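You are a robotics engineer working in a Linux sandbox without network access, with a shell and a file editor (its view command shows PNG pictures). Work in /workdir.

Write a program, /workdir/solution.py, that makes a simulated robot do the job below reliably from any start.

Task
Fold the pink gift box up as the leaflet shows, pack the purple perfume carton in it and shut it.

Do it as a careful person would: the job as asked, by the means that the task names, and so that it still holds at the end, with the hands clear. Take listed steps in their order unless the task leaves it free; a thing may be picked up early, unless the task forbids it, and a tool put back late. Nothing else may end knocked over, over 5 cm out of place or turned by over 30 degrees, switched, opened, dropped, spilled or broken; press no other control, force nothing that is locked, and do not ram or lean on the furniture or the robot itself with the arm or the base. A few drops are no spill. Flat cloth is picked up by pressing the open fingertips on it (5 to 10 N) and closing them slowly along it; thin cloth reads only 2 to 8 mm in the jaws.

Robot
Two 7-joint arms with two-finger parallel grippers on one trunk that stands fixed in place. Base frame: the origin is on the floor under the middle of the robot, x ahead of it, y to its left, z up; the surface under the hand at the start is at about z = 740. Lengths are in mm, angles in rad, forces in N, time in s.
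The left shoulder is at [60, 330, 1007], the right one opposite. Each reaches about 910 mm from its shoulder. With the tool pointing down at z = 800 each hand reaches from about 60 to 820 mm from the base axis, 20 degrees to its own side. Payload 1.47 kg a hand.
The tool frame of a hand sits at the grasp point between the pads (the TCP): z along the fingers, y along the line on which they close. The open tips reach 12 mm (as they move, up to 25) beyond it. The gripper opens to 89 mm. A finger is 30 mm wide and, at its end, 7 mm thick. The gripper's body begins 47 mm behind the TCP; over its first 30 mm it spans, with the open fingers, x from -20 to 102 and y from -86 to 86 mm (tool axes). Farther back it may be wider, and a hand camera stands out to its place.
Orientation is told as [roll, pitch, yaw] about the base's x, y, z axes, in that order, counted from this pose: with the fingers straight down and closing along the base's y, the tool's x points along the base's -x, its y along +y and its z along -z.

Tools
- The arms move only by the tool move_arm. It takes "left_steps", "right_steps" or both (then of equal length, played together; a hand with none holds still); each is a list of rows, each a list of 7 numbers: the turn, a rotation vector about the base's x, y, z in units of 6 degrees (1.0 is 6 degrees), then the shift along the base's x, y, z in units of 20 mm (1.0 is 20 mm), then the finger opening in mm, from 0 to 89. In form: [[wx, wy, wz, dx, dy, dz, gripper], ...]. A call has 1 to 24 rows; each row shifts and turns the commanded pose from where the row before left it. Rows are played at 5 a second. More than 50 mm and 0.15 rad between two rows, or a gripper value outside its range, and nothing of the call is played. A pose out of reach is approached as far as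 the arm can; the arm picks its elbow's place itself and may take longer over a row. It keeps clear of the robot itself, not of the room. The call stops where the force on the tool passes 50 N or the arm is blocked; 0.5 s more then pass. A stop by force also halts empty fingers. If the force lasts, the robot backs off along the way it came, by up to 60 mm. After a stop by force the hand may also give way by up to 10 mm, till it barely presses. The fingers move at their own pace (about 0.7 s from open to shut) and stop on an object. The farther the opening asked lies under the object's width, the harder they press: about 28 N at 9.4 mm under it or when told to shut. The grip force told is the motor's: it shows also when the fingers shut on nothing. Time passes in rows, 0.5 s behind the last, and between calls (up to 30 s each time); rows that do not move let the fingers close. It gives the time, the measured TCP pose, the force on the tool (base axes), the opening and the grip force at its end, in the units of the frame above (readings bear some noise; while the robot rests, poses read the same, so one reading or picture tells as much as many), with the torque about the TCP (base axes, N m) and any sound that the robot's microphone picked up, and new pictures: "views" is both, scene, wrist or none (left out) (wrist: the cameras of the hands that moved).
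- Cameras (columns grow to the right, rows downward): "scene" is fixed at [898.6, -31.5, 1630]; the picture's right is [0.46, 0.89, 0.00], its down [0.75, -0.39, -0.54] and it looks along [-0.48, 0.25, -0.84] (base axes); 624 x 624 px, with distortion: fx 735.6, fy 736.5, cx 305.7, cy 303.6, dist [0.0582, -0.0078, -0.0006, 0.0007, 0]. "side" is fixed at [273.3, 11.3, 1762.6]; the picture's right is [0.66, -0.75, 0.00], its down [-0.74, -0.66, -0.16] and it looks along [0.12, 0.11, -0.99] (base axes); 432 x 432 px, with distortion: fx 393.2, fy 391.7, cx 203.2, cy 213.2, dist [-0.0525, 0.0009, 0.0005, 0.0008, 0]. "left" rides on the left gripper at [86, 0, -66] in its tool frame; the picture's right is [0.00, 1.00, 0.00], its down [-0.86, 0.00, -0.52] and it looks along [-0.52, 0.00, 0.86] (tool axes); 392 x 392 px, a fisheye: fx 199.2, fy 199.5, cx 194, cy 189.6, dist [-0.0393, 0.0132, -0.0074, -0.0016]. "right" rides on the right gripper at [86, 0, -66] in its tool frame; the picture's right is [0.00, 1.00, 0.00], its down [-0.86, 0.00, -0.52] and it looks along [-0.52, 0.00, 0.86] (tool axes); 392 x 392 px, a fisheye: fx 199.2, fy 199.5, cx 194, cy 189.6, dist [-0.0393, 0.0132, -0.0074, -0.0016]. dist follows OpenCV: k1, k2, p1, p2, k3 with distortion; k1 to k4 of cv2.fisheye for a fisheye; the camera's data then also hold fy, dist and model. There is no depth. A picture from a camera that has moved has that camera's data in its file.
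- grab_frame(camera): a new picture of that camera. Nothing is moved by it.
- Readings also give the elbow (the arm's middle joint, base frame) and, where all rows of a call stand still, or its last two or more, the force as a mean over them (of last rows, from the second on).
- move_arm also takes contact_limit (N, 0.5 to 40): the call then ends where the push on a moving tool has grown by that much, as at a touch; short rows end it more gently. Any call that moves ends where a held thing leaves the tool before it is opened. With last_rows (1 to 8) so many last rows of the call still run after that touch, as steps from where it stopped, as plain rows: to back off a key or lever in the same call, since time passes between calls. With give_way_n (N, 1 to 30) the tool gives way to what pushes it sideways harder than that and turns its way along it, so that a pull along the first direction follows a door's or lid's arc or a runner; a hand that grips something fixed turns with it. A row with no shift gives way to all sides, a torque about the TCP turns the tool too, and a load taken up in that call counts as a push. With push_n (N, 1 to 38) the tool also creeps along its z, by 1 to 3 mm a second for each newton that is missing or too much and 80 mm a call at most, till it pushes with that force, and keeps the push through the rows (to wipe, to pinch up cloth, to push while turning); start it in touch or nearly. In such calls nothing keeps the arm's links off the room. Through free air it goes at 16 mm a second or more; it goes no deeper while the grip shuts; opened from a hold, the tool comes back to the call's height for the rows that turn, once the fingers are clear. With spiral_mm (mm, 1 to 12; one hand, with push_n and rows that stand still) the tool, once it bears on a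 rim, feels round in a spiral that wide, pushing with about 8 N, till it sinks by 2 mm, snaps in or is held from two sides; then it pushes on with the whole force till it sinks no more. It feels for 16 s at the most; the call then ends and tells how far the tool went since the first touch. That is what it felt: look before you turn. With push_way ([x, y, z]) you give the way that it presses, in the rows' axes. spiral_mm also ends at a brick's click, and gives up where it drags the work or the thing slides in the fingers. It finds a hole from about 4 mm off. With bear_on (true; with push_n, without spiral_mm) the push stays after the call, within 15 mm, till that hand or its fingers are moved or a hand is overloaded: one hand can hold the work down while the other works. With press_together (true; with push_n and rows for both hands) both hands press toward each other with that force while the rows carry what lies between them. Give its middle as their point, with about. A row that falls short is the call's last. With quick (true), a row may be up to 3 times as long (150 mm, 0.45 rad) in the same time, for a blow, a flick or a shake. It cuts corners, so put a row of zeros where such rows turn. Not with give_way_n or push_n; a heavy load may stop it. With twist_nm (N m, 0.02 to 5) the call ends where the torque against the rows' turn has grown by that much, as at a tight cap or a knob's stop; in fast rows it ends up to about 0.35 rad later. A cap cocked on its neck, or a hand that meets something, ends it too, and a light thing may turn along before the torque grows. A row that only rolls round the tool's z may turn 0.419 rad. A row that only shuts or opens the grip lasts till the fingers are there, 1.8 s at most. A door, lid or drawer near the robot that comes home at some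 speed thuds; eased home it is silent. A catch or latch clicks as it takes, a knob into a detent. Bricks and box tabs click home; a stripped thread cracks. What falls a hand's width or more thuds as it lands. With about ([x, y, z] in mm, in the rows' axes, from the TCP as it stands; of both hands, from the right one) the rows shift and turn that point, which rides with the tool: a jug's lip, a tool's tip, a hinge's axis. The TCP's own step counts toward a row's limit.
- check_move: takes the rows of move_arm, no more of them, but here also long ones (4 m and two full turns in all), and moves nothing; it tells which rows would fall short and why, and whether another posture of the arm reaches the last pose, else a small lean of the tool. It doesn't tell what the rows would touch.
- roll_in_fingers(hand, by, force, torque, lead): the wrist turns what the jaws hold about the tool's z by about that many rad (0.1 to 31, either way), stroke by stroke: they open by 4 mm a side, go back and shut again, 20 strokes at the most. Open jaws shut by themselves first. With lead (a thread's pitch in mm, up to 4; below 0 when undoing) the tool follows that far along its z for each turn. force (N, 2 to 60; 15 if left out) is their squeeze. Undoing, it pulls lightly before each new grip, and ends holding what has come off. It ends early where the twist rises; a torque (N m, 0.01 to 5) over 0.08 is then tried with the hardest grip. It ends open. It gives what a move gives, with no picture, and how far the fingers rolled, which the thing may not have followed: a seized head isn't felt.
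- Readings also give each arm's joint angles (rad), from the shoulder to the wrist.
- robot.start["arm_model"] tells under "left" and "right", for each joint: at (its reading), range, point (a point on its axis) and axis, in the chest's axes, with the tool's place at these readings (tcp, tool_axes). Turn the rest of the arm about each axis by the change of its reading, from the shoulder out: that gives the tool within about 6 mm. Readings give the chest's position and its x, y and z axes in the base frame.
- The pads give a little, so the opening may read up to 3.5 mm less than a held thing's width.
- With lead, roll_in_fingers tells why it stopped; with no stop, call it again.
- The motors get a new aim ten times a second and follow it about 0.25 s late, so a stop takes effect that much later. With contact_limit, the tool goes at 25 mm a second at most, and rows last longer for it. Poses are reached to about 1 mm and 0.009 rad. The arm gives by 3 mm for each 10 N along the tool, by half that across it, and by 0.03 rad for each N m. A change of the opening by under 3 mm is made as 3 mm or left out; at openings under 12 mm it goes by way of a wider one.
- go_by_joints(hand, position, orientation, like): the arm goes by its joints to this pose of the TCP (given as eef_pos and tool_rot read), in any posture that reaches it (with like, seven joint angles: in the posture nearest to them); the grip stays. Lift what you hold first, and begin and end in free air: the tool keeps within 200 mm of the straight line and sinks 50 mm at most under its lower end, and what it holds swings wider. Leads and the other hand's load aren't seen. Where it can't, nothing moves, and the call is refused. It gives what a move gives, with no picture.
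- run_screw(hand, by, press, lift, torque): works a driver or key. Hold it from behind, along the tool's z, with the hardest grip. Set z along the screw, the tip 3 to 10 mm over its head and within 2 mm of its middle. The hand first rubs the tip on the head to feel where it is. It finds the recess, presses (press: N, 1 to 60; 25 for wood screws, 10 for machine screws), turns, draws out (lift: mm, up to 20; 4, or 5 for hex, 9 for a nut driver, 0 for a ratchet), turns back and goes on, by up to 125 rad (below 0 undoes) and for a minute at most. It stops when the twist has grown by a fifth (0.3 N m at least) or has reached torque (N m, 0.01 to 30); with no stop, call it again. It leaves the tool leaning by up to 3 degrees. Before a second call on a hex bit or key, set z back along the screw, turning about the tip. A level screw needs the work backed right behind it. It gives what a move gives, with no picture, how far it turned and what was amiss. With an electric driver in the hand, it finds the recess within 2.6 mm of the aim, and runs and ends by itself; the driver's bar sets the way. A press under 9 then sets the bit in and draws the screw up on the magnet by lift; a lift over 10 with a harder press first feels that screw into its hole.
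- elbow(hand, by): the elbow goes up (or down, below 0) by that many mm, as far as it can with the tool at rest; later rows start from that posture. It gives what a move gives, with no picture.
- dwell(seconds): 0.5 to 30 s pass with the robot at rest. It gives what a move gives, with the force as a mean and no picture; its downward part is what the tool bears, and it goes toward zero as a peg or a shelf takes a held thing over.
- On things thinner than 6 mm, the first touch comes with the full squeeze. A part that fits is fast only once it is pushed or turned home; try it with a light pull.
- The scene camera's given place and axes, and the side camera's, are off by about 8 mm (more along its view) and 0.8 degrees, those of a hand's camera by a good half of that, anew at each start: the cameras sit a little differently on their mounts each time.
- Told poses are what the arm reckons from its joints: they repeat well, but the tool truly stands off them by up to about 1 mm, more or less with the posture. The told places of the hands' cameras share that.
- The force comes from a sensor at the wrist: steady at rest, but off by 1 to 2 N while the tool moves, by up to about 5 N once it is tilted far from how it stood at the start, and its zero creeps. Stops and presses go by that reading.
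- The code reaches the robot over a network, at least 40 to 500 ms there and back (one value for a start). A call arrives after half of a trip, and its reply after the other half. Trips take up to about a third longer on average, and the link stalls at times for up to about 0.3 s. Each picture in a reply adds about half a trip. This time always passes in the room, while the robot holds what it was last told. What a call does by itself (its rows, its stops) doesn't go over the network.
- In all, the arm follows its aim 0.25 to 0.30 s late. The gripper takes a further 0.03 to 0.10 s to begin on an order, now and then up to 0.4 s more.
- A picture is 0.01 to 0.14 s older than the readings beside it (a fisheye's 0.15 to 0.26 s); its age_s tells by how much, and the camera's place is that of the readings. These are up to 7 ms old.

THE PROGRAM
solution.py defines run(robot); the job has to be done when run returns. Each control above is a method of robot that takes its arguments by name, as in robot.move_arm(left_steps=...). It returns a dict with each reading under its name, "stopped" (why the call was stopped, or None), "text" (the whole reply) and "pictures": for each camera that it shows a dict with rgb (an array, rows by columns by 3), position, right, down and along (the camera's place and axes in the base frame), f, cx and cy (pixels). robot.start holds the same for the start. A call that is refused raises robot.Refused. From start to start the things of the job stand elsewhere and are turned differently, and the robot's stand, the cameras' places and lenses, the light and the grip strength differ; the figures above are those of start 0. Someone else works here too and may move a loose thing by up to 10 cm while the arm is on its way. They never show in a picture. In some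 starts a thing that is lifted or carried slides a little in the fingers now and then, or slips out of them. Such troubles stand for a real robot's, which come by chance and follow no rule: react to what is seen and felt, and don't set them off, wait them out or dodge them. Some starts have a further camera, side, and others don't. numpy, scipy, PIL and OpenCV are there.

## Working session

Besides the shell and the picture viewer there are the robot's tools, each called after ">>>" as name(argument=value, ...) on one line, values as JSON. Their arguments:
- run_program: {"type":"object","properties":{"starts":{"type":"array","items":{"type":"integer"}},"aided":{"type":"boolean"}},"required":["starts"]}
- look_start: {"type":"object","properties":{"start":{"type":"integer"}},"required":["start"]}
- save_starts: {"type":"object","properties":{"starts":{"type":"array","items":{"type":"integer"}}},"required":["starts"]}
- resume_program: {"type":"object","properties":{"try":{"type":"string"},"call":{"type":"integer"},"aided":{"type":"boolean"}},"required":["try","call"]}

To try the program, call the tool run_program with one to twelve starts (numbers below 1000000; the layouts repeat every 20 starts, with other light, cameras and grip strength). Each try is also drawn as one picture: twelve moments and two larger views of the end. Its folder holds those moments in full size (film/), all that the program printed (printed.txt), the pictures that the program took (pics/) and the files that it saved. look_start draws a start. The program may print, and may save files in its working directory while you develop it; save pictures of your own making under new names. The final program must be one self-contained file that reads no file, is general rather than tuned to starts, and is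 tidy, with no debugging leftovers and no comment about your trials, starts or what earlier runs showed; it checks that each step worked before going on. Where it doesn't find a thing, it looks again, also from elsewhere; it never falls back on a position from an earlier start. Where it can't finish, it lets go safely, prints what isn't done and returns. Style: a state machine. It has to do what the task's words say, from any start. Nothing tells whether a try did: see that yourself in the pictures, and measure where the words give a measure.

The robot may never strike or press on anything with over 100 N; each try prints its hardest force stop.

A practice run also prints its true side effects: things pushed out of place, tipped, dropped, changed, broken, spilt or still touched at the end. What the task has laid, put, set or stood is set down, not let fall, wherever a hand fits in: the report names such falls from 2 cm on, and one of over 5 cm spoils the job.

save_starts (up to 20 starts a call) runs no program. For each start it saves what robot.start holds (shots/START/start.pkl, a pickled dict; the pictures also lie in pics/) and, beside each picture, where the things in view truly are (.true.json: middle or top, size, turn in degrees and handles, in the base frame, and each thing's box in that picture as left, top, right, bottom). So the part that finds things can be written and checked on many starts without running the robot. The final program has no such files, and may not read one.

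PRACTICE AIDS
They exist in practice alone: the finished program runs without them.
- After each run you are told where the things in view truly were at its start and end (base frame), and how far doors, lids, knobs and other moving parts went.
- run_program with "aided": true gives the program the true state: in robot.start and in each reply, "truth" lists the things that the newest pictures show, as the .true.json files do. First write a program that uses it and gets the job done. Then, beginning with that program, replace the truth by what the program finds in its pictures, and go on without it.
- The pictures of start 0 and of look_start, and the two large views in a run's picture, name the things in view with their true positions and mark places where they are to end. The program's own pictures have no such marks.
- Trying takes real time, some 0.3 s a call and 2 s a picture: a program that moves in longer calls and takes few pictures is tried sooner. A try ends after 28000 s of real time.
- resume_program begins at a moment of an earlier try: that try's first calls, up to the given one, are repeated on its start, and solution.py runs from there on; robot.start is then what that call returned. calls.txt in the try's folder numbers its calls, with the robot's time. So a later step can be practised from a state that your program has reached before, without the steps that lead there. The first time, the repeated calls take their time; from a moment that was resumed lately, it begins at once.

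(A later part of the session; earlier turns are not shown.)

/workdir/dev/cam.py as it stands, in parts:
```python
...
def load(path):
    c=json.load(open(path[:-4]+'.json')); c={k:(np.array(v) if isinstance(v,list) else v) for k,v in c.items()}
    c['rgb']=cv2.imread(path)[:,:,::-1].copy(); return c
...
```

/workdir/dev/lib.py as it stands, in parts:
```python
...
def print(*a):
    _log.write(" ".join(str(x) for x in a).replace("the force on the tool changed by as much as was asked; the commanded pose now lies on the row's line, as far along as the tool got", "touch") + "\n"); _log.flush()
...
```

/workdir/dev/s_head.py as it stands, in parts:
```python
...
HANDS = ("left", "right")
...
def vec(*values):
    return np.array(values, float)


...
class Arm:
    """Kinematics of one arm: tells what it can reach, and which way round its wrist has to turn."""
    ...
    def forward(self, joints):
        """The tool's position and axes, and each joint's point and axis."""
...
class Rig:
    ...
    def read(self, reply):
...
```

```bash
cd /workdir; for s in 0 6 8 2 10; do echo "#### $s"; tail -32 runs/065_start$s/log.txt; done; ls -la runs/065_start0
```

```text
#### 0
 470    look2 c229 (503,136,-86) d[0. 6.] 421/438 err[-0.4 -0. ]0.5 base=-1 front=90 Lfe=-39 Lbe=-25 Rfe=-39 Rbe=-29  
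 470 == fold the right ears c229 real 488
 492    look1 c236 (503,136,-86) d[0. 0.] 147/153 err[-0.3  0.1]0.5   
 497    stop: stopped in row 3 (right hand): the arm was blocked (forearm on something outside); the commanded pose is now t
 497 fold the right ears: the right arm was stopped in row 3 (right hand): the arm was blocked (forearm on something outside); the commanded pose is now the measured one
 499    stop: stopped in row 4 (right hand): the arm was blocked; the commanded pose is now the measured one
 499 freeing the right hand: the right arm was stopped in row 4 (right hand): the arm was blocked; the commanded pose is now the measured one
 516    look2 c248 (503,137,-87) d[-1. -0.] 419/440 err[0.1 0.6]0.3   
 537    look1 c255 (503,137,-87) d[0. 0.] 148/153 err[0.4 0.7]0.4   
 542    stop: stopped in row 3 (right hand): the arm was blocked; the commanded pose is now the measured one
 542 fold the right ears: the right arm was stopped in row 3 (right hand): the arm was blocked; the commanded pose is now the measured one
 544    stop: stopped in row 2 (right hand): the arm was blocked (forearm on something outside); the commanded pose is now t
 544 freeing the right hand: the right arm was stopped in row 2 (right hand): the arm was blocked (forearm on something outside); the commanded pose is now the measured one
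 560    look2 c267 (502,136,-87) d[ 1. -0.] 417/438 err[-0.   0.4]0.3   
 579    look1 c274 (503,136,-87) d[0. 0.] 149/154 err[0.2 0.5]0.3   
 585    stop: stopped in row 3 (right hand): the arm was blocked; the commanded pose is now the measured one
 585 fold the right ears: the right arm was stopped in row 3 (right hand): the arm was blocked; the commanded pose is now the measured one
 587    stop: stopped in row 3 (right hand): the arm was blocked; the commanded pose is now the measured one
 587 freeing the right hand: the right arm was stopped in row 3 (right hand): the arm was blocked; the commanded pose is now the measured one
 605    look2 c287 (503,136,-87) d[-0.  0.] 416/436 err[-0.3 -0.1]0.2   
 625    look1 c294 (503,136,-87) d[0. 0.] 143/150 err[ 0.1 -0.1]0.2   
 630    stop: stopped in row 3 (right hand): the arm was blocked (forearm on something outside); the commanded pose is now t
 630 fold the right ears: the right arm was stopped in row 3 (right hand): the arm was blocked (forearm on something outside); the commanded pose is now the measured one
 632    stop: stopped in row 3 (right hand): the arm was blocked; the commanded pose is now the measured one
 632 freeing the right hand: the right arm was stopped in row 3 (right hand): the arm was blocked; the commanded pose is now the measured one
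 648    look2 c306 (503,135,-87) d[1. 0.] 417/433 err[-0.3  0. ]0.2   
 668    look1 c313 (503,135,-87) d[0. 0.] 145/149 err[0.1 0.1]0.2   
 674    stop: stopped in row 3 (right hand): the arm was blocked (forearm on something outside); the commanded pose is now t
 674 fold the right ears: the right arm was stopped in row 3 (right hand): the arm was blocked (forearm on something outside); the commanded pose is now the measured one
 676    stop: stopped in row 4 (right hand): the arm was blocked; the commanded pose is now the measured one
 676 freeing the right hand: the right arm was stopped in row 4 (right hand): the arm was blocked; the commanded pose is now the measured one
 679 Not done: fold the right ears, fold the left ears, fold the left side, fold the right side, fold the right wing, fold the left wing, fold the tuck flap, pack the carton, shut the lid.
#### 6
 336    look1 c200 (490,138,-89) d[1. 0.] 197/211 err[ 0.5 -0.1]0.1   
 358    look1 c212 (490,137,-88) d[ 1. -8.] 208/228 err[-1.5 -2.1]0.5 base=10 front=12 back=85 Lbe=-27  
 399    look2 c231 (496,138,-87) d[-0.  6.] 386/420 err[-1.   0.4]0.3 base=-1 front=89 Lfe=-39 Lbe=-23 Rfe=-39 Rbe=-27  
 399 == fold the right ears c231 real 435
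 416    look1 c238 (496,137,-87) d[ 1. -0.] 136/148 err[-0.4  0.2]0.3 Rbe=-24  
 420    stop: stopped in row 3 (right hand): the arm was blocked; the commanded pose is now the measured one
 420 fold the right ears: the right arm was stopped in row 3 (right hand): the arm was blocked; the commanded pose is now the measured one
 422    stop: stopped in row 3 (right hand): the arm was blocked; the commanded pose is now the measured one
 422 freeing the right hand: the right arm was stopped in row 3 (right hand): the arm was blocked; the commanded pose is now the measured one
 435    look2 c250 (497,137,-87) d[1. 0.] 383/418 err[-1.2 -0.4]0.3   
 452    look1 c257 (497,137,-87) d[ 1. -0.] 136/148 err[-0.7 -0.4]0.3   
 457    stop: stopped in row 3 (right hand): the arm was blocked; the commanded pose is now the measured one
 457 fold the right ears: the right arm was stopped in row 3 (right hand): the arm was blocked; the commanded pose is now the measured one
 458    stop: stopped in row 3 (right hand): the arm was blocked; the commanded pose is now the measured one
 458 freeing the right hand: the right arm was stopped in row 3 (right hand): the arm was blocked; the commanded pose is now the measured one
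 473    look2 c269 (496,136,-87) d[ 1. -0.] 390/417 err[-0.4  0.2]0.3   
 491    look1 c276 (496,136,-87) d[0. 0.] 141/146 err[0.1 0.3]0.3   
 495    stop: stopped in row 3 (right hand): the arm was blocked; the commanded pose is now the measured one
 495 fold the right ears: the right arm was stopped in row 3 (right hand): the arm was blocked; the commanded pose is now the measured one
 497    stop: stopped in row 4 (right hand): the arm was blocked; the commanded pose is now the measured one
 497 freeing the right hand: the right arm was stopped in row 4 (right hand): the arm was blocked; the commanded pose is now the measured one
 512    look2 c289 (496,136,-87) d[1. 0.] 383/415 err[-0.8  0.3]0.1   
 530    look1 c296 (496,135,-87) d[ 0. -0.] 133/145 err[-0.3 -0.7]0.1   
 534    stop: stopped in row 3 (right hand): the arm was blocked (forearm on something outside); the commanded pose is now t
 534 fold the right ears: the right arm was stopped in row 3 (right hand): the arm was blocked (forearm on something outside); the commanded pose is now the measured one
 535    stop: stopped in row 3 (right hand): the arm was blocked; the commanded pose is now the measured one
 535 freeing the right hand: the right arm was stopped in row 3 (right hand): the arm was blocked; the commanded pose is now the measured one
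 550    look2 c308 (497,135,-87) d[1. 1.] 386/421 err[-0.9 -0.1]0.1   
 567    look1 c315 (497,134,-87) d[0. 0.] 141/150 err[-0.4 -0.1]0.1   
 571    stop: stopped in row 3 (right hand): the arm was blocked (forearm on something outside); the commanded pose is now t
 571 fold the right ears: the right arm was stopped in row 3 (right hand): the arm was blocked (forearm on something outside); the commanded pose is now the measured one
 576 Not done: fold the right ears, fold the left ears, fold the left side, fold the right side, fold the right wing, fold the left wing, fold the tuck flap, pack the carton, shut the lid.
#### 8
 398    look2 c231 (495,136,-87) d[2. 8.] 396/437 err[ 0.4 -0.9]-0.0 base=-0 front=87 Lfe=-36 Lbe=-24 Rfe=-36 Rbe=-26  
 398 == fold the right ears c231 real 434
 415    look1 c238 (495,135,-87) d[0. 0.] 142/155 err[ 0.8 -0.8]0.0   
 420    stop: stopped in row 3 (right hand): the arm was blocked (forearm on something outside); the commanded pose is now t
 420 fold the right ears: the right arm was stopped in row 3 (right hand): the arm was blocked (forearm on something outside); the commanded pose is now the measured one
 422    stop: stopped in row 3 (right hand): the arm was blocked; the commanded pose is now the measured one
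 422 freeing the right hand: the right arm was stopped in row 3 (right hand): the arm was blocked; the commanded pose is now the measured one
 436    look2 c250 (496,135,-87) d[1. 0.] 402/437 err[ 0.3 -0.5]-0.1   
 452    look1 c257 (496,134,-87) d[0. 0.] 141/153 err[ 0.8 -0.4]-0.1   
 456    stop: stopped in row 3 (right hand): the arm was blocked; the commanded pose is now the measured one
 456 fold the right ears: the right arm was stopped in row 3 (right hand): the arm was blocked; the commanded pose is now the measured one
 458    stop: stopped in row 3 (right hand): the arm was blocked; the commanded pose is now the measured one
 458 freeing the right hand: the right arm was stopped in row 3 (right hand): the arm was blocked; the commanded pose is now the measured one
 473    look2 c270 (496,135,-87) d[0. 0.] 392/438 err[ 0.3 -0.3]-0.1   
 491    look1 c277 (496,134,-87) d[1. 0.] 141/156 err[ 0.9 -0.3]-0.1   
 495    stop: stopped in row 3 (right hand): the arm was blocked (forearm on something outside); the commanded pose is now t
 495 fold the right ears: the right arm was stopped in row 3 (right hand): the arm was blocked (forearm on something outside); the commanded pose is now the measured one
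 497    stop: stopped in row 3 (right hand): the arm was blocked; the commanded pose is now the measured one
 497 freeing the right hand: the right arm was stopped in row 3 (right hand): the arm was blocked; the commanded pose is now the measured one
 512    look2 c291 (495,135,-87) d[-0. -0.] 397/439 err[ 0.1 -0.8]-0.2   
 529    look1 c298 (495,134,-87) d[1. 0.] 139/151 err[ 0.8 -0.7]-0.1   
 534    stop: stopped in row 3 (right hand): the arm was blocked (forearm on something outside); the commanded pose is now t
 534 fold the right ears: the right arm was stopped in row 3 (right hand): the arm was blocked (forearm on something outside); the commanded pose is now the measured one
 536    stop: stopped in row 3 (right hand): the arm was blocked; the commanded pose is now the measured one
 536 freeing the right hand: the right arm was stopped in row 3 (right hand): the arm was blocked; the commanded pose is now the measured one
 549    look2 c310 (495,134,-87) d[ 1. -0.] 400/438 err[-0.2 -0.8]-0.2   
 567    look1 c317 (495,133,-87) d[ 1. -0.] 140/151 err[ 0.4 -1.1]-0.0   
 572    stop: stopped in row 3 (right hand): the arm was blocked (forearm on something outside); the commanded pose is now t
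 572 fold the right ears: the right arm was stopped in row 3 (right hand): the arm was blocked (forearm on something outside); the commanded pose is now the measured one
 573    stop: stopped in row 4 (right hand): the arm was blocked; the commanded pose is now the measured one
 573 freeing the right hand: the right arm was stopped in row 4 (right hand): the arm was blocked; the commanded pose is now the measured one
 576 Not done: fold the right ears, fold the left ears, fold the left side, fold the right side, fold the right wing, fold the left wing, fold the tuck flap, pack the carton, shut the lid.
#### 2
 696    look1 c359 (492,135,-86) d[ 0. -0.] 122/135 err[-0.2 -1. ]-0.3 RC=16  
 718    stop: stopped in row 5 (right hand): the held thing left the tool; the commanded pose is now the measured one
 727    look1 c374 (494,136,-87) d[-1.  2.] 114/127 err[-1.4  0.9]-1.3 RA=38 RC=30  
 782    heard: click, click
 798    look2 c409 (490,132,-87) d[ 3. -2.] 334/348 err[-0.3  0. ]0.3 RA=87 RB=93 RC=87  
 798 == fold the right wing c409 real 888
 808    look1 c415 (490,132,-87) d[0. 0.] 143/146 err[-0.2 -0.7]-0.6   
 810    stop: stopped in row 3 (right hand): the arm was blocked (forearm on something outside); the commanded pose is now t
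 810 fold the right wing: the right arm was stopped in row 3 (right hand): the arm was blocked (forearm on something outside); the commanded pose is now the measured one
 812    stop: stopped in row 4 (right hand): the arm was blocked; the commanded pose is now the measured one
 812 freeing the right hand: the right arm was stopped in row 4 (right hand): the arm was blocked; the commanded pose is now the measured one
 823    look2 c426 (490,133,-86) d[-0.  0.] 313/326 err[-0.9 -0.6]-0.4   
 832    look1 c432 (490,133,-86) d[-0. -0.] 137/139 err[-0.2 -0. ]-0.4   
 835    stop: stopped in row 3 (right hand): the arm was blocked (forearm on something outside); the commanded pose is now t
 835 fold the right wing: the right arm was stopped in row 3 (right hand): the arm was blocked (forearm on something outside); the commanded pose is now the measured one
 837    stop: stopped in row 3 (right hand): the arm was blocked; the commanded pose is now the measured one
 837 freeing the right hand: the right arm was stopped in row 3 (right hand): the arm was blocked; the commanded pose is now the measured one
 847    look2 c442 (490,133,-86) d[ 0. -1.] 319/331 err[-0.7 -0.4]-0.2   
 858    look1 c448 (489,132,-86) d[ 1. -0.] 139/144 err[-0.6  0.2]-0.2  BAD lid=4/-1 
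 860    stop: stopped in row 3 (right hand): the arm was blocked (forearm on something outside); the commanded pose is now t
 860 fold the right wing: the right arm was stopped in row 3 (right hand): the arm was blocked (forearm on something outside); the commanded pose is now the measured one
 862    stop: stopped in row 3 (right hand): the arm was blocked; the commanded pose is now the measured one
 862 freeing the right hand: the right arm was stopped in row 3 (right hand): the arm was blocked; the commanded pose is now the measured one
 870    look2 c458 (490,131,-86) d[ 2. -0.] 325/337 err[-0.9 -0.4]-0.1   
 880    look1 c464 (489,131,-86) d[-0. -1.] 141/145 err[-0.9  0. ]-0.1  BAD lid=5/-1 
 883    stop: stopped in row 3 (right hand): the arm was blocked (forearm on something outside); the commanded pose is now t
 883 fold the right wing: the right arm was stopped in row 3 (right hand): the arm was blocked (forearm on something outside); the commanded pose is now the measured one
 884    stop: stopped in row 3 (right hand): the arm was blocked; the commanded pose is now the measured one
 884 freeing the right hand: the right arm was stopped in row 3 (right hand): the arm was blocked; the commanded pose is now the measured one
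 893    look2 c474 (489,131,-86) d[ 0. -0.] 327/335 err[-0.8  0.2]0.2 Rw=5  
 902    look1 c480 (489,131,-86) d[-1.  0.] 132/136 err[-0.3  0.1]-0.6  BAD lid=5/-1 
 922 Not done: fold the right wing, fold the left wing, fold the tuck flap, pack the carton, shut the lid.
#### 10
   0 == find the things c0 real 0
  16    blank None 
  23    blank None 
  29    blank None 
  29 find the things: the blank is not to be seen
  36    blank None 
  43    blank None 
  50    blank None 
  50 find the things: the blank is not to be seen
  56    blank None 
  63    blank None 
  70    blank None 
  70 find the things: the blank is not to be seen
  76    blank None 
  83    blank None 
  90    blank None 
  90 find the things: the blank is not to be seen
  97    blank None 
 104    blank None 
 111    blank None 
 111 find the things: the blank is not to be seen
 111 Not done: find the things, clear the carton away, turn the blank, crease the back wall, raise the lid, move to the work place, fold the back wall, fold the front wall, fold the right ears, fold the left ears, fold the left side, f
total 25920
drwxr-xr-x  2 agent agent     4096 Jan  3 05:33 .
drwxr-xr-x 87 agent agent     4096 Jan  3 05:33 ..
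-rw-r--r--  1 agent agent     6697 Jan  1  1970 calls.txt
-rw-r--r--  1 agent agent  1212529 Jan  1  1970 film.png
-rw-r--r--  1 agent agent     5614 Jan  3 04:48 log.txt
-rw-r--r--  1 agent agent 25169498 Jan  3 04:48 looks.pkl
-rw-r--r--  1 agent agent        0 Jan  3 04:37 printed.txt
-rw-r--r--  1 agent agent    87888 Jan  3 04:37 solution.py
-rw-r--r--  1 agent agent    40071 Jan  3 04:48 trace.txt
```

```bash
cd /workdir; for s in 0 6 8 2; do echo "#### $s"; grep -n -m1 -B6 -A3 "STOP.*blocked" runs/065_start$s/trace.txt | cut -c1-190; done
```

```text
#### 0
195-c231 481.9 travel/glide l [-46.8  -3.6 126.5] F[-0.3 -0.2  0.1] w0.0 q[ 107  -41  -89  129  -36   51 -136] | o [185.9 -70.  225.1] F[0.4 0.1 0.1]
196-c232 484.1 fold_ears/hold l [-23.5  -2.6  67.4] F[-0.7 -0.3  0.2] w0.0 q[ 119  -42 -102  130  -41   42 -133] | o [186.  -69.9 225.1] F[ 0.3 -0.4  0.1]
197-c233 487.6 fold_ears/hold l [-11.1  -3.    7.3] F[-0.3  0.   0.3] w0.0 q[ 130  -45 -114  130  -49   35 -128] | o [186.  -69.9 225.1] F[ 0.2 -0.1  0.1]
198-c234 490.2 press_down/push l [-11.9  -4.    2.9] F[-3.5 -2.1 24.6] w0.0 q[ 130  -46 -115  130  -50   34 -127] | o [185.7 -70.1 225.4] F[ 0.3 -0.   0.3]
199-#    look1 c236 (503,136,-86) d[0. 0.] 147/153 err[-0.3  0.1]0.5   
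200-c237 495.0 travel/roll r [185.7 -69.1 225.9] F[0.6 0.1 0. ] w0.0 q[ 12  -6  17 122  18  57 164] | o [-11.9  -4.    2.9] F[-3.6 -2.1 24.6]
201:c238 496.9 travel/glide r [182.1  40.1 143.6] F[-0.2 -0.3  0.1] w0.0 q[  8  27  12  96  27  65 167] | o [-11.6  -3.8   4. ] F[-1.2 -1.9  4.5] STOP stopped in row 3 (right hand): the arm 
202-#    stop: stopped in row 3 (right hand): the arm was blocked (forearm on something outside); the commanded pose is now t
203-# fold the right ears: the right arm was stopped in row 3 (right hand): the arm was blocked (forearm on something outside); the commanded pose is now the measured one
204-c239 498.9 free_hands/withdraw r [216.8  55.7 224. ] F[ 0.4 -0.1  0. ] w0.0 q[  5  24  11  86  25  78 168] | o [-11.7  -3.2   4.1] F[0.4 0.3 0.9] STOP stopped in row 4 (right hand): the 
#### 6
196-c233 408.6 travel/glide l [-46.3  -3.2 125.6] F[-0.1  0.3  0. ] w0.0 q[ 106  -40  -88  131  -35   51 -137] | o [186.8 -62.3 224.1] F[-0.3  0.1 -0.1]
197-c234 409.7 fold_ears/hold l [-22.9  -3.4  68.2] F[ 0.   0.2 -0.1] w0.0 q[ 118  -41 -101  132  -40   41 -134] | o [186.9 -62.4 224.2] F[ 0.1 -0.1 -0.4]
198-c235 412.9 fold_ears/hold l [-12.5  -2.7   7.2] F[0.2 0.2 0. ] w0.0 q[ 129  -44 -114  131  -48   34 -129] | o [186.9 -62.3 224.1] F[-0.1  0.1 -0.4]
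199-c236 415.2 press_down/push l [-12.7  -3.1   2.4] F[-2.9 -1.1 24.2] w0.0 q[ 129  -44 -115  132  -49   33 -128] | o [187.  -62.6 224.3] F[ 0.1 -0.1 -0.5]
200-#    look1 c238 (496,137,-87) d[ 1. -0.] 136/148 err[-0.4  0.2]0.3 Rbe=-24  
201-c239 418.8 travel/roll r [187.5 -62.4 224.8] F[ 0.1 -0.1  0. ] w0.0 q[ 15  -6  14 123  18  57 163] | o [-12.6  -3.1   2.5] F[-2.5 -1.  24. ]
202:c240 420.4 travel/glide r [185.2  51.8 133. ] F[-1.1 -1.6  0.1] w0.0 q[ 10  28   9  94  29  66 166] | o [-12.6  -3.4   3.5] F[-2.2 -3.   6.2] STOP stopped in row 3 (right hand): the arm 
203-#    stop: stopped in row 3 (right hand): the arm was blocked; the commanded pose is now the measured one
204-# fold the right ears: the right arm was stopped in row 3 (right hand): the arm was blocked; the commanded pose is now the measured one
205-c241 421.6 free_hands/withdraw r [186.8  52.5 146.1] F[ 0.   0.2 -0.1] w0.0 q[ 10  27   9  94  28  67 167] | o [-12.   -3.    3.7] F[0.5 0.8 0.5] STOP stopped in row 3 (right hand): the 
#### 8
197-c233 407.7 travel/glide l [-45.8  -3.3 124.9] F[-0.5 -0.4  0.4] w0.0 q[ 106  -41  -88  131  -35   50 -137] | o [186.3 -59.2 225.4] F[0.2 0.1 0.3]
198-c234 408.8 fold_ears/hold l [-23.8  -2.1  69.3] F[ 0.2 -0.   0.4] w0.0 q[ 118  -41 -101  132  -40   42 -133] | o [185.8 -59.3 225.4] F[ 0.1 -0.   0.2]
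199-c235 412.0 fold_ears/hold l [-11.9  -3.7   7.7] F[-0.1  0.   0.3] w0.0 q[ 129  -44 -114  131  -49   34 -128] | o [185.9 -59.2 225.4] F[0.1 0.1 0.1]
200-c236 414.3 press_down/push l [-12.6  -4.6   3.2] F[-4.3 -2.6 24.1] w0.0 q[ 129  -44 -115  132  -50   33 -127] | o [185.8 -59.6 225.6] F[ 0.2 -0.1  0.3]
201-#    look1 c238 (495,135,-87) d[0. 0.] 142/155 err[ 0.8 -0.8]0.0   
202-c239 417.9 travel/roll r [185.3 -60.3 225.3] F[0.3 0.1 0.4] w0.0 q[ 16  -6  14 122  17  57 164] | o [-12.6  -4.6   3.2] F[-4.1 -2.6 24.1]
203:c240 419.7 travel/glide r [191.7  93.2  98.6] F[-0.6  0.1  1.2] w0.0 q[  9  41   7  82  33  72 168] | o [-12.4  -4.1   4.1] F[-3.  -2.4  8. ] STOP stopped in row 3 (right hand): the arm 
204-#    stop: stopped in row 3 (right hand): the arm was blocked (forearm on something outside); the commanded pose is now t
205-# fold the right ears: the right arm was stopped in row 3 (right hand): the arm was blocked (forearm on something outside); the commanded pose is now the measured one
206-c241 421.9 free_hands/withdraw r [211.1  97.3 151.1] F[-0.  -0.6  1.1] w0.0 q[  8  37   5  79  33  78 170] | o [-12.1  -4.    4.3] F[ 0.2 -0.1  0.7] STOP stopped in row 3 (right hand): t
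#### 2
366-# == fold the right wing c409 real 888
367-c410 801.2 travel/glide l [-57.4 -53.5 138.3] F[-0.2 -0.3 -0.8] w30.1 q[  1 -12  12 142  23  48  92] | o [183.1 -55.2 225.6] F[ 0.3  0.2 -0.9]
368-c411 802.5 fold_wing/clamp l [-38.1 -54.3  70.8] F[-0.8 -0.4 -0.9] w30.1 q[  4  -2  14 145  27  34  90] | o [183.3 -55.1 225.6] F[ 0.3 -0.1 -0.9]
369-c412 804.8 fold_wing/clamp l [-27.8 -54.   32.5] F[-0.5 -0.5 -0.5] w30.1 q[  5   5  16 145  29  26  88] | o [183.2 -55.1 225.6] F[ 0.3 -0.1 -1. ]
370-c413 806.6 clamp/pinch l [-28.6 -53.4  31.8] F[-0.5 -0.4 -0.4] w2.9 q[  5   5  16 145  29  26  88] | o [183.2 -55.1 225.6] F[ 0.1 -0.1 -0.9]
371-#    look1 c415 (490,132,-87) d[0. 0.] 143/146 err[-0.2 -0.7]-0.6   
372:c416 810.3 travel/glide r [222.7  75.9 152.2] F[-0.4 -0.2 -1.9] w0.0 q[ 4 33 -1 96 59 80 74] | o [-28.3 -53.9  31.9] F[-0.8 -0.6 -0.6] STOP stopped in row 3 (right hand): the arm was blo
373-#    stop: stopped in row 3 (right hand): the arm was blocked (forearm on something outside); the commanded pose is now t
374-# fold the right wing: the right arm was stopped in row 3 (right hand): the arm was blocked (forearm on something outside); the commanded pose is now the measured one
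375-c417 811.9 free_hands/withdraw r [246.8  78.5 187.9] F[-0.8 -0.4 -1.7] w0.0 q[ 1 32 -2 92 56 87 77] | o [-28.  -53.3  31.8] F[-0.6 -0.5 -0.5] STOP stopped in row 4 (right hand): the arm 
```

View /workdir/runs/065_start6/film.png

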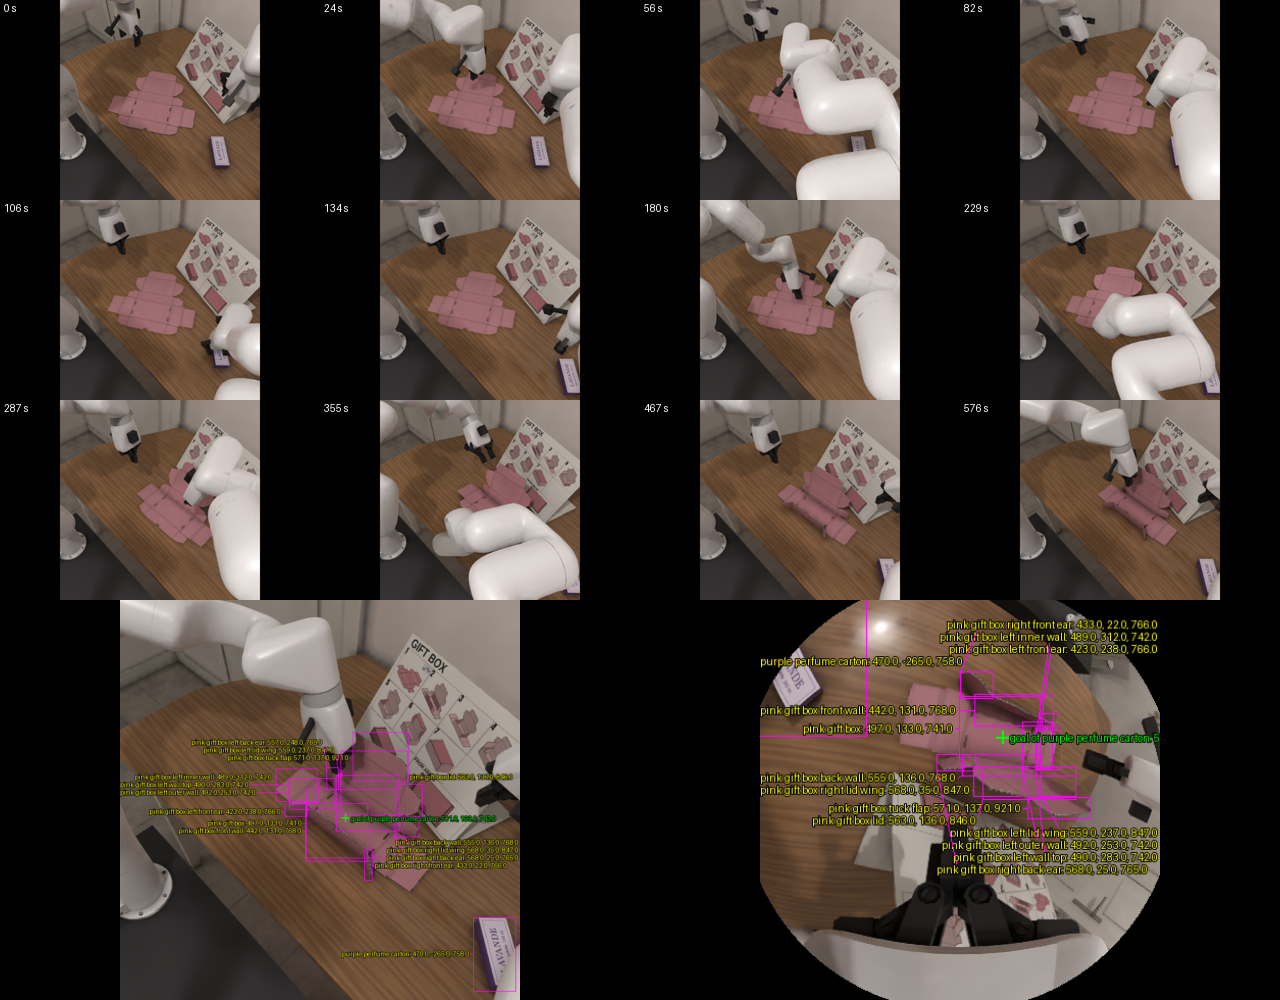

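```bash
cd /workdir; cat > dev/fk.py <<'E'
import pickle,sys,re,glob
exec(open('/workdir/dev/s_head.py').read())
np.set_printoptions(precision=0,suppress=True,linewidth=200)
def arms(s):
    st=pickle.load(open(f'/workdir/shots/{s%20}/start.pkl','rb'))
    return {h:Arm(st['arm_model'][h],vec(*st['chest position'])) for h in HANDS}
if __name__=='__main__':
  for d in sorted(glob.glob('/workdir/runs/*')):
    try: L=open(d+'/trace.txt').read().splitlines()
    except: continue
    s=int(d.split('start')[1]); A=None; n=0
    for l in L:
        if 'STOP' in l and 'blocked' in l and ' q[' in l:
            A=A or arms(s)
            h='left' if re.search(r' l \[',l) else 'right'
            q=np.radians([float(x) for x in re.search(r' q\[([^\]]*)\]',l).group(1).split()])
            p,R,pts,sh=A[h].forward(q); n+=1
            if n<=4: print(d[-12:],h,np.degrees(q),*pts[3:],p)
E
python3 dev/fk.py; python3 - <<'E'
import json,glob
for s in range(20):
    T={}
    for f in glob.glob(f'/workdir/shots/{s}/pics/*.true.json')+glob.glob(f'/workdir/shots/{s}/*.true.json'):
        t=json.load(open(f)); t=t['things'] if isinstance(t,dict) and 'things' in t else t
        for x in t:
            if 'pink' not in x['name']: T[x['name']]=x
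    print(s,[(n,x.get('centre'),x.get('yaw')) for n,x in T.items() if 'goal' not in n])
E
```

```text
s/063_start0 right [105. -24. -63. 126. -24.  66. -30.] [ 131. -412. 1284.] [ 359. -154. 1217.] [ 359. -154. 1217.] [ 406.  -92. 1122.] [409. -90. 972.]
s/063_start0 right [109. -32. -60. 127. -31.  69. -53.] [ 146. -441. 1269.] [ 339. -150. 1232.] [ 339. -150. 1232.] [ 379.  -79. 1140.] [389. -73. 990.]
s/063_start0 right [103. -32. -55. 128. -33.  69. -71.] [ 131. -447. 1271.] [ 332. -160. 1241.] [ 332. -160. 1241.] [ 379.  -91. 1151.] [ 398.  -87. 1002.]
s/063_start1 right [120. -39. -72. 123. -39.  75. -29.] [ 189. -454. 1245.] [ 383. -162. 1214.] [ 383. -162. 1214.] [ 416.  -94. 1117.] [418. -95. 968.]
s/063_start1 right [117. -43. -63. 128. -46.  74. -56.] [ 185. -471. 1237.] [ 342. -158. 1226.] [ 342. -158. 1226.] [ 378.  -83. 1136.] [400. -78. 987.]
s/063_start1 right [115. -45. -61. 125. -49.  81. -90.] [ 182. -482. 1232.] [ 352. -176. 1250.] [ 352. -176. 1250.] [ 395. -107. 1156.] [ 422. -112. 1009.]
s/065_start0 right [  8.  27.  12.  96.  27.  65. 167.] [ 236. -294. 1245.] [ 545. -178. 1127.] [ 545. -178. 1127.] [ 596. -124. 1028.] [562. -57. 899.]
s/065_start0 right [  5.  24.  11.  86.  25.  78. 168.] [ 225. -306. 1254.] [ 561. -212. 1212.] [ 561. -212. 1212.] [ 613. -155. 1116.] [579. -89. 985.]
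s/065_start0 right [  9.  28.  11.  94.  28.  66. 167.] [ 239. -292. 1241.] [ 551. -175. 1129.] [ 551. -175. 1129.] [ 602. -120. 1031.] [567. -51. 903.]
s/065_start0 right [ 15.  28.   4.  94.  31.  67. 165.] [ 237. -279. 1241.] [ 550. -170. 1126.] [ 550. -170. 1126.] [ 600. -117. 1026.] [564. -50. 897.]
s/065_start2 right [ 4. 33. -1. 96. 59. 80. 74.] [ 263. -316. 1224.] [ 578. -300. 1069.] [ 578. -300. 1069.] [ 618. -228.  978.] [ 584. -104.  901.]
s/065_start2 right [ 1. 32. -2. 92. 56. 87. 77.] [ 260. -328. 1228.] [ 587. -334. 1101.] [ 587. -334. 1101.] [ 626. -259. 1011.] [ 587. -136.  935.]
s/065_start2 right [ 6. 32. -3. 98. 60. 80. 74.] [ 259. -311. 1228.] [ 571. -297. 1067.] [ 571. -297. 1067.] [ 610. -226.  975.] [ 575. -102.  898.]
s/065_start2 right [ 3. 30. -3. 93. 57. 87. 76.] [ 252. -322. 1235.] [ 581. -323. 1113.] [ 581. -323. 1113.] [ 621. -247. 1025.] [ 582. -124.  949.]
s/065_start6 right [ 10.  28.   9.  94.  29.  66. 166.] [ 239. -290. 1241.] [ 552. -180. 1128.] [ 552. -180. 1128.] [ 604. -126. 1030.] [571. -57. 901.]
s/065_start6 right [ 10.  27.   9.  94.  28.  67. 167.] [ 235. -291. 1245.] [ 550. -180. 1137.] [ 550. -180. 1137.] [ 602. -126. 1038.] [568. -60. 909.]
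s/065_start6 right [ 16.  30.   2.  93.  33.  68. 164.] [ 244. -275. 1235.] [ 557. -173. 1113.] [ 557. -173. 1113.] [ 605. -121. 1012.] [566. -51. 885.]
s/065_start6 right [ 12.  28.   0.  83.  31.  80. 167.] [ 240. -292. 1241.] [ 580. -219. 1191.] [ 580. -219. 1191.] [ 630. -165. 1092.] [594. -96. 965.]
s/065_start8 right [  9.  41.   7.  82.  33.  72. 168.] [ 288. -287. 1194.] [ 605. -197. 1074.] [ 605. -197. 1074.] [ 647. -139.  973.] [600. -61. 855.]
s/065_start8 right [  8.  37.   5.  79.  33.  78. 170.] [ 275. -295. 1210.] [ 609. -220. 1130.] [ 609. -220. 1130.] [ 654. -161. 1031.] [611. -82. 911.]
s/065_start8 right [ 10.  43.   5.  79.  36.  73. 168.] [ 294. -284. 1186.] [ 614. -199. 1071.] [ 614. -199. 1071.] [ 657. -140.  971.] [612. -57. 855.]
s/065_start8 right [ 10.  43.   4.  79.  36.  74. 169.] [ 294. -285. 1186.] [ 616. -205. 1070.] [ 616. -205. 1070.] [ 658. -147.  970.] [611. -65. 854.]
0 [('purple perfume carton', [378.0, -50.0, 758.0], -135.0)]
1 [('purple perfume carton', [372.0, -173.0, 758.0], 172.0), ('gift box leaflet', [738.0, 8.0, 873.0], -108.0)]
2 [('purple perfume carton', [473.0, -112.0, 758.0], 38.0), ('gift box leaflet', [857.0, 274.0, 873.0], -107.0)]
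3 [('purple perfume carton', [557.0, -112.0, 758.0], 21.0)]
4 [('purple perfume carton', [497.0, -155.0, 758.0], 174.0)]
5 [('purple perfume carton', [492.0, -238.0, 758.0], -143.0)]
6 [('purple perfume carton', [470.0, -132.0, 758.0], 45.0), ('gift box leaflet', [756.0, 103.0, 873.0], -107.0)]
7 [('purple perfume carton', [602.0, -80.0, 758.0], -132.0)]
8 [('purple perfume carton', [510.0, -57.0, 758.0], 7.0)]
9 [('purple perfume carton', [447.0, -282.0, 758.0], 95.0)]
10 [('purple perfume carton', [412.0, -139.0, 758.0], -118.0)]
11 [('purple perfume carton', [567.0, -280.0, 758.0], 107.0)]
12 [('purple perfume carton', [542.0, -98.0, 758.0], 39.0)]
13 [('purple perfume carton', [555.0, -170.0, 758.0], -164.0)]
14 [('purple perfume carton', [460.0, -214.0, 758.0], 6.0)]
15 [('purple perfume carton', [442.0, -322.0, 758.0], -57.0)]
16 [('purple perfume carton', [387.0, -323.0, 758.0], 102.0)]
17 [('purple perfume carton', [532.0, -295.0, 758.0], -4.0)]
18 [('purple perfume carton', [505.0, -245.0, 758.0], -57.0)]
19 [('purple perfume carton', [490.0, -96.0, 758.0], -170.0)]
```

```bash
cd /workdir; ls shots/6 shots/6/pics; python3 - <<'E'
import pickle,numpy as np,cv2
np.set_printoptions(precision=2,suppress=True,linewidth=200)
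rows=[]
for s in range(20):
    st=pickle.load(open(f'/workdir/shots/{s}/start.pkl','rb'))
    print(s,{k:(np.round(p['position'])) for k,p in st['pictures'].items() if k in('scene','side')})
    if s in (0,2,6,8):
        rows.append(np.hstack([cv2.resize(st['pictures'][k]['rgb'],(420,420)) for k in ('scene','left','right')]))
cv2.imwrite('/workdir/dev/m.png',np.vstack(rows)[...,::-1])
E
```

```text
shots/6:
pics
start.pkl

shots/6/pics:
000_left.json
000_left.png
000_left.true.json
000_right.json
000_right.png
000_right.true.json
000_scene.json
000_scene.png
000_scene.true.json
000_side.json
000_side.png
000_side.true.json
0 {'scene': array([ 899.,  -32., 1630.]), 'side': array([ 273.,   11., 1763.])}
1 {'scene': array([ -73., -251., 1483.]), 'side': array([ 329.,   98., 2074.])}
2 {'scene': array([  62., -322., 1529.]), 'side': array([ 700.,   48., 1779.])}
3 {'scene': array([ 315.,  755., 1337.]), 'side': array([ 191., -252., 1970.])}
4 {'scene': array([-143.,  845., 1522.]), 'side': array([ 438., -259., 1678.])}
5 {'scene': array([ 140.,  553., 1408.]), 'side': array([ 388.,  -94., 1736.])}
6 {'scene': array([  55., -212., 1570.]), 'side': array([ 618.,  323., 1701.])}
7 {'scene': array([ 136.,  949., 1665.]), 'side': array([ 381.,   11., 1731.])}
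8 {'scene': array([  41.,  709., 1414.]), 'side': array([ 306.,   14., 1712.])}
9 {'scene': array([ 350.,  636., 1379.]), 'side': array([ 351., -233., 1707.])}
10 {'scene': array([ 168., 1014., 1545.]), 'side': array([ 165.,  -48., 1681.])}
11 {'scene': array([ 181.,  516., 1413.]), 'side': array([ 425., -271., 1719.])}
12 {'scene': array([ 967.,  501., 1584.]), 'side': array([ 269.,  109., 1729.])}
13 {'scene': array([ 447.,  856., 1751.]), 'side': array([ 341.,  -15., 1712.])}
14 {'scene': array([ 412.,  600., 1452.]), 'side': array([ 547.,   45., 1693.])}
15 {'scene': array([  60.,  548., 1395.]), 'side': array([  38.,  -29., 2056.])}
16 {'scene': array([  -4.,  854., 1528.]), 'side': array([ 248., -125., 1723.])}
17 {'scene': array([ 188.,  477., 1512.]), 'side': array([ 406.,  -57., 1760.])}
18 {'scene': array([ 354.,  732., 1376.]), 'side': array([ 118.,   61., 1686.])}
19 {'scene': array([ 232.,  741., 1356.]), 'side': array([ 330.,  -23., 1695.])}
```

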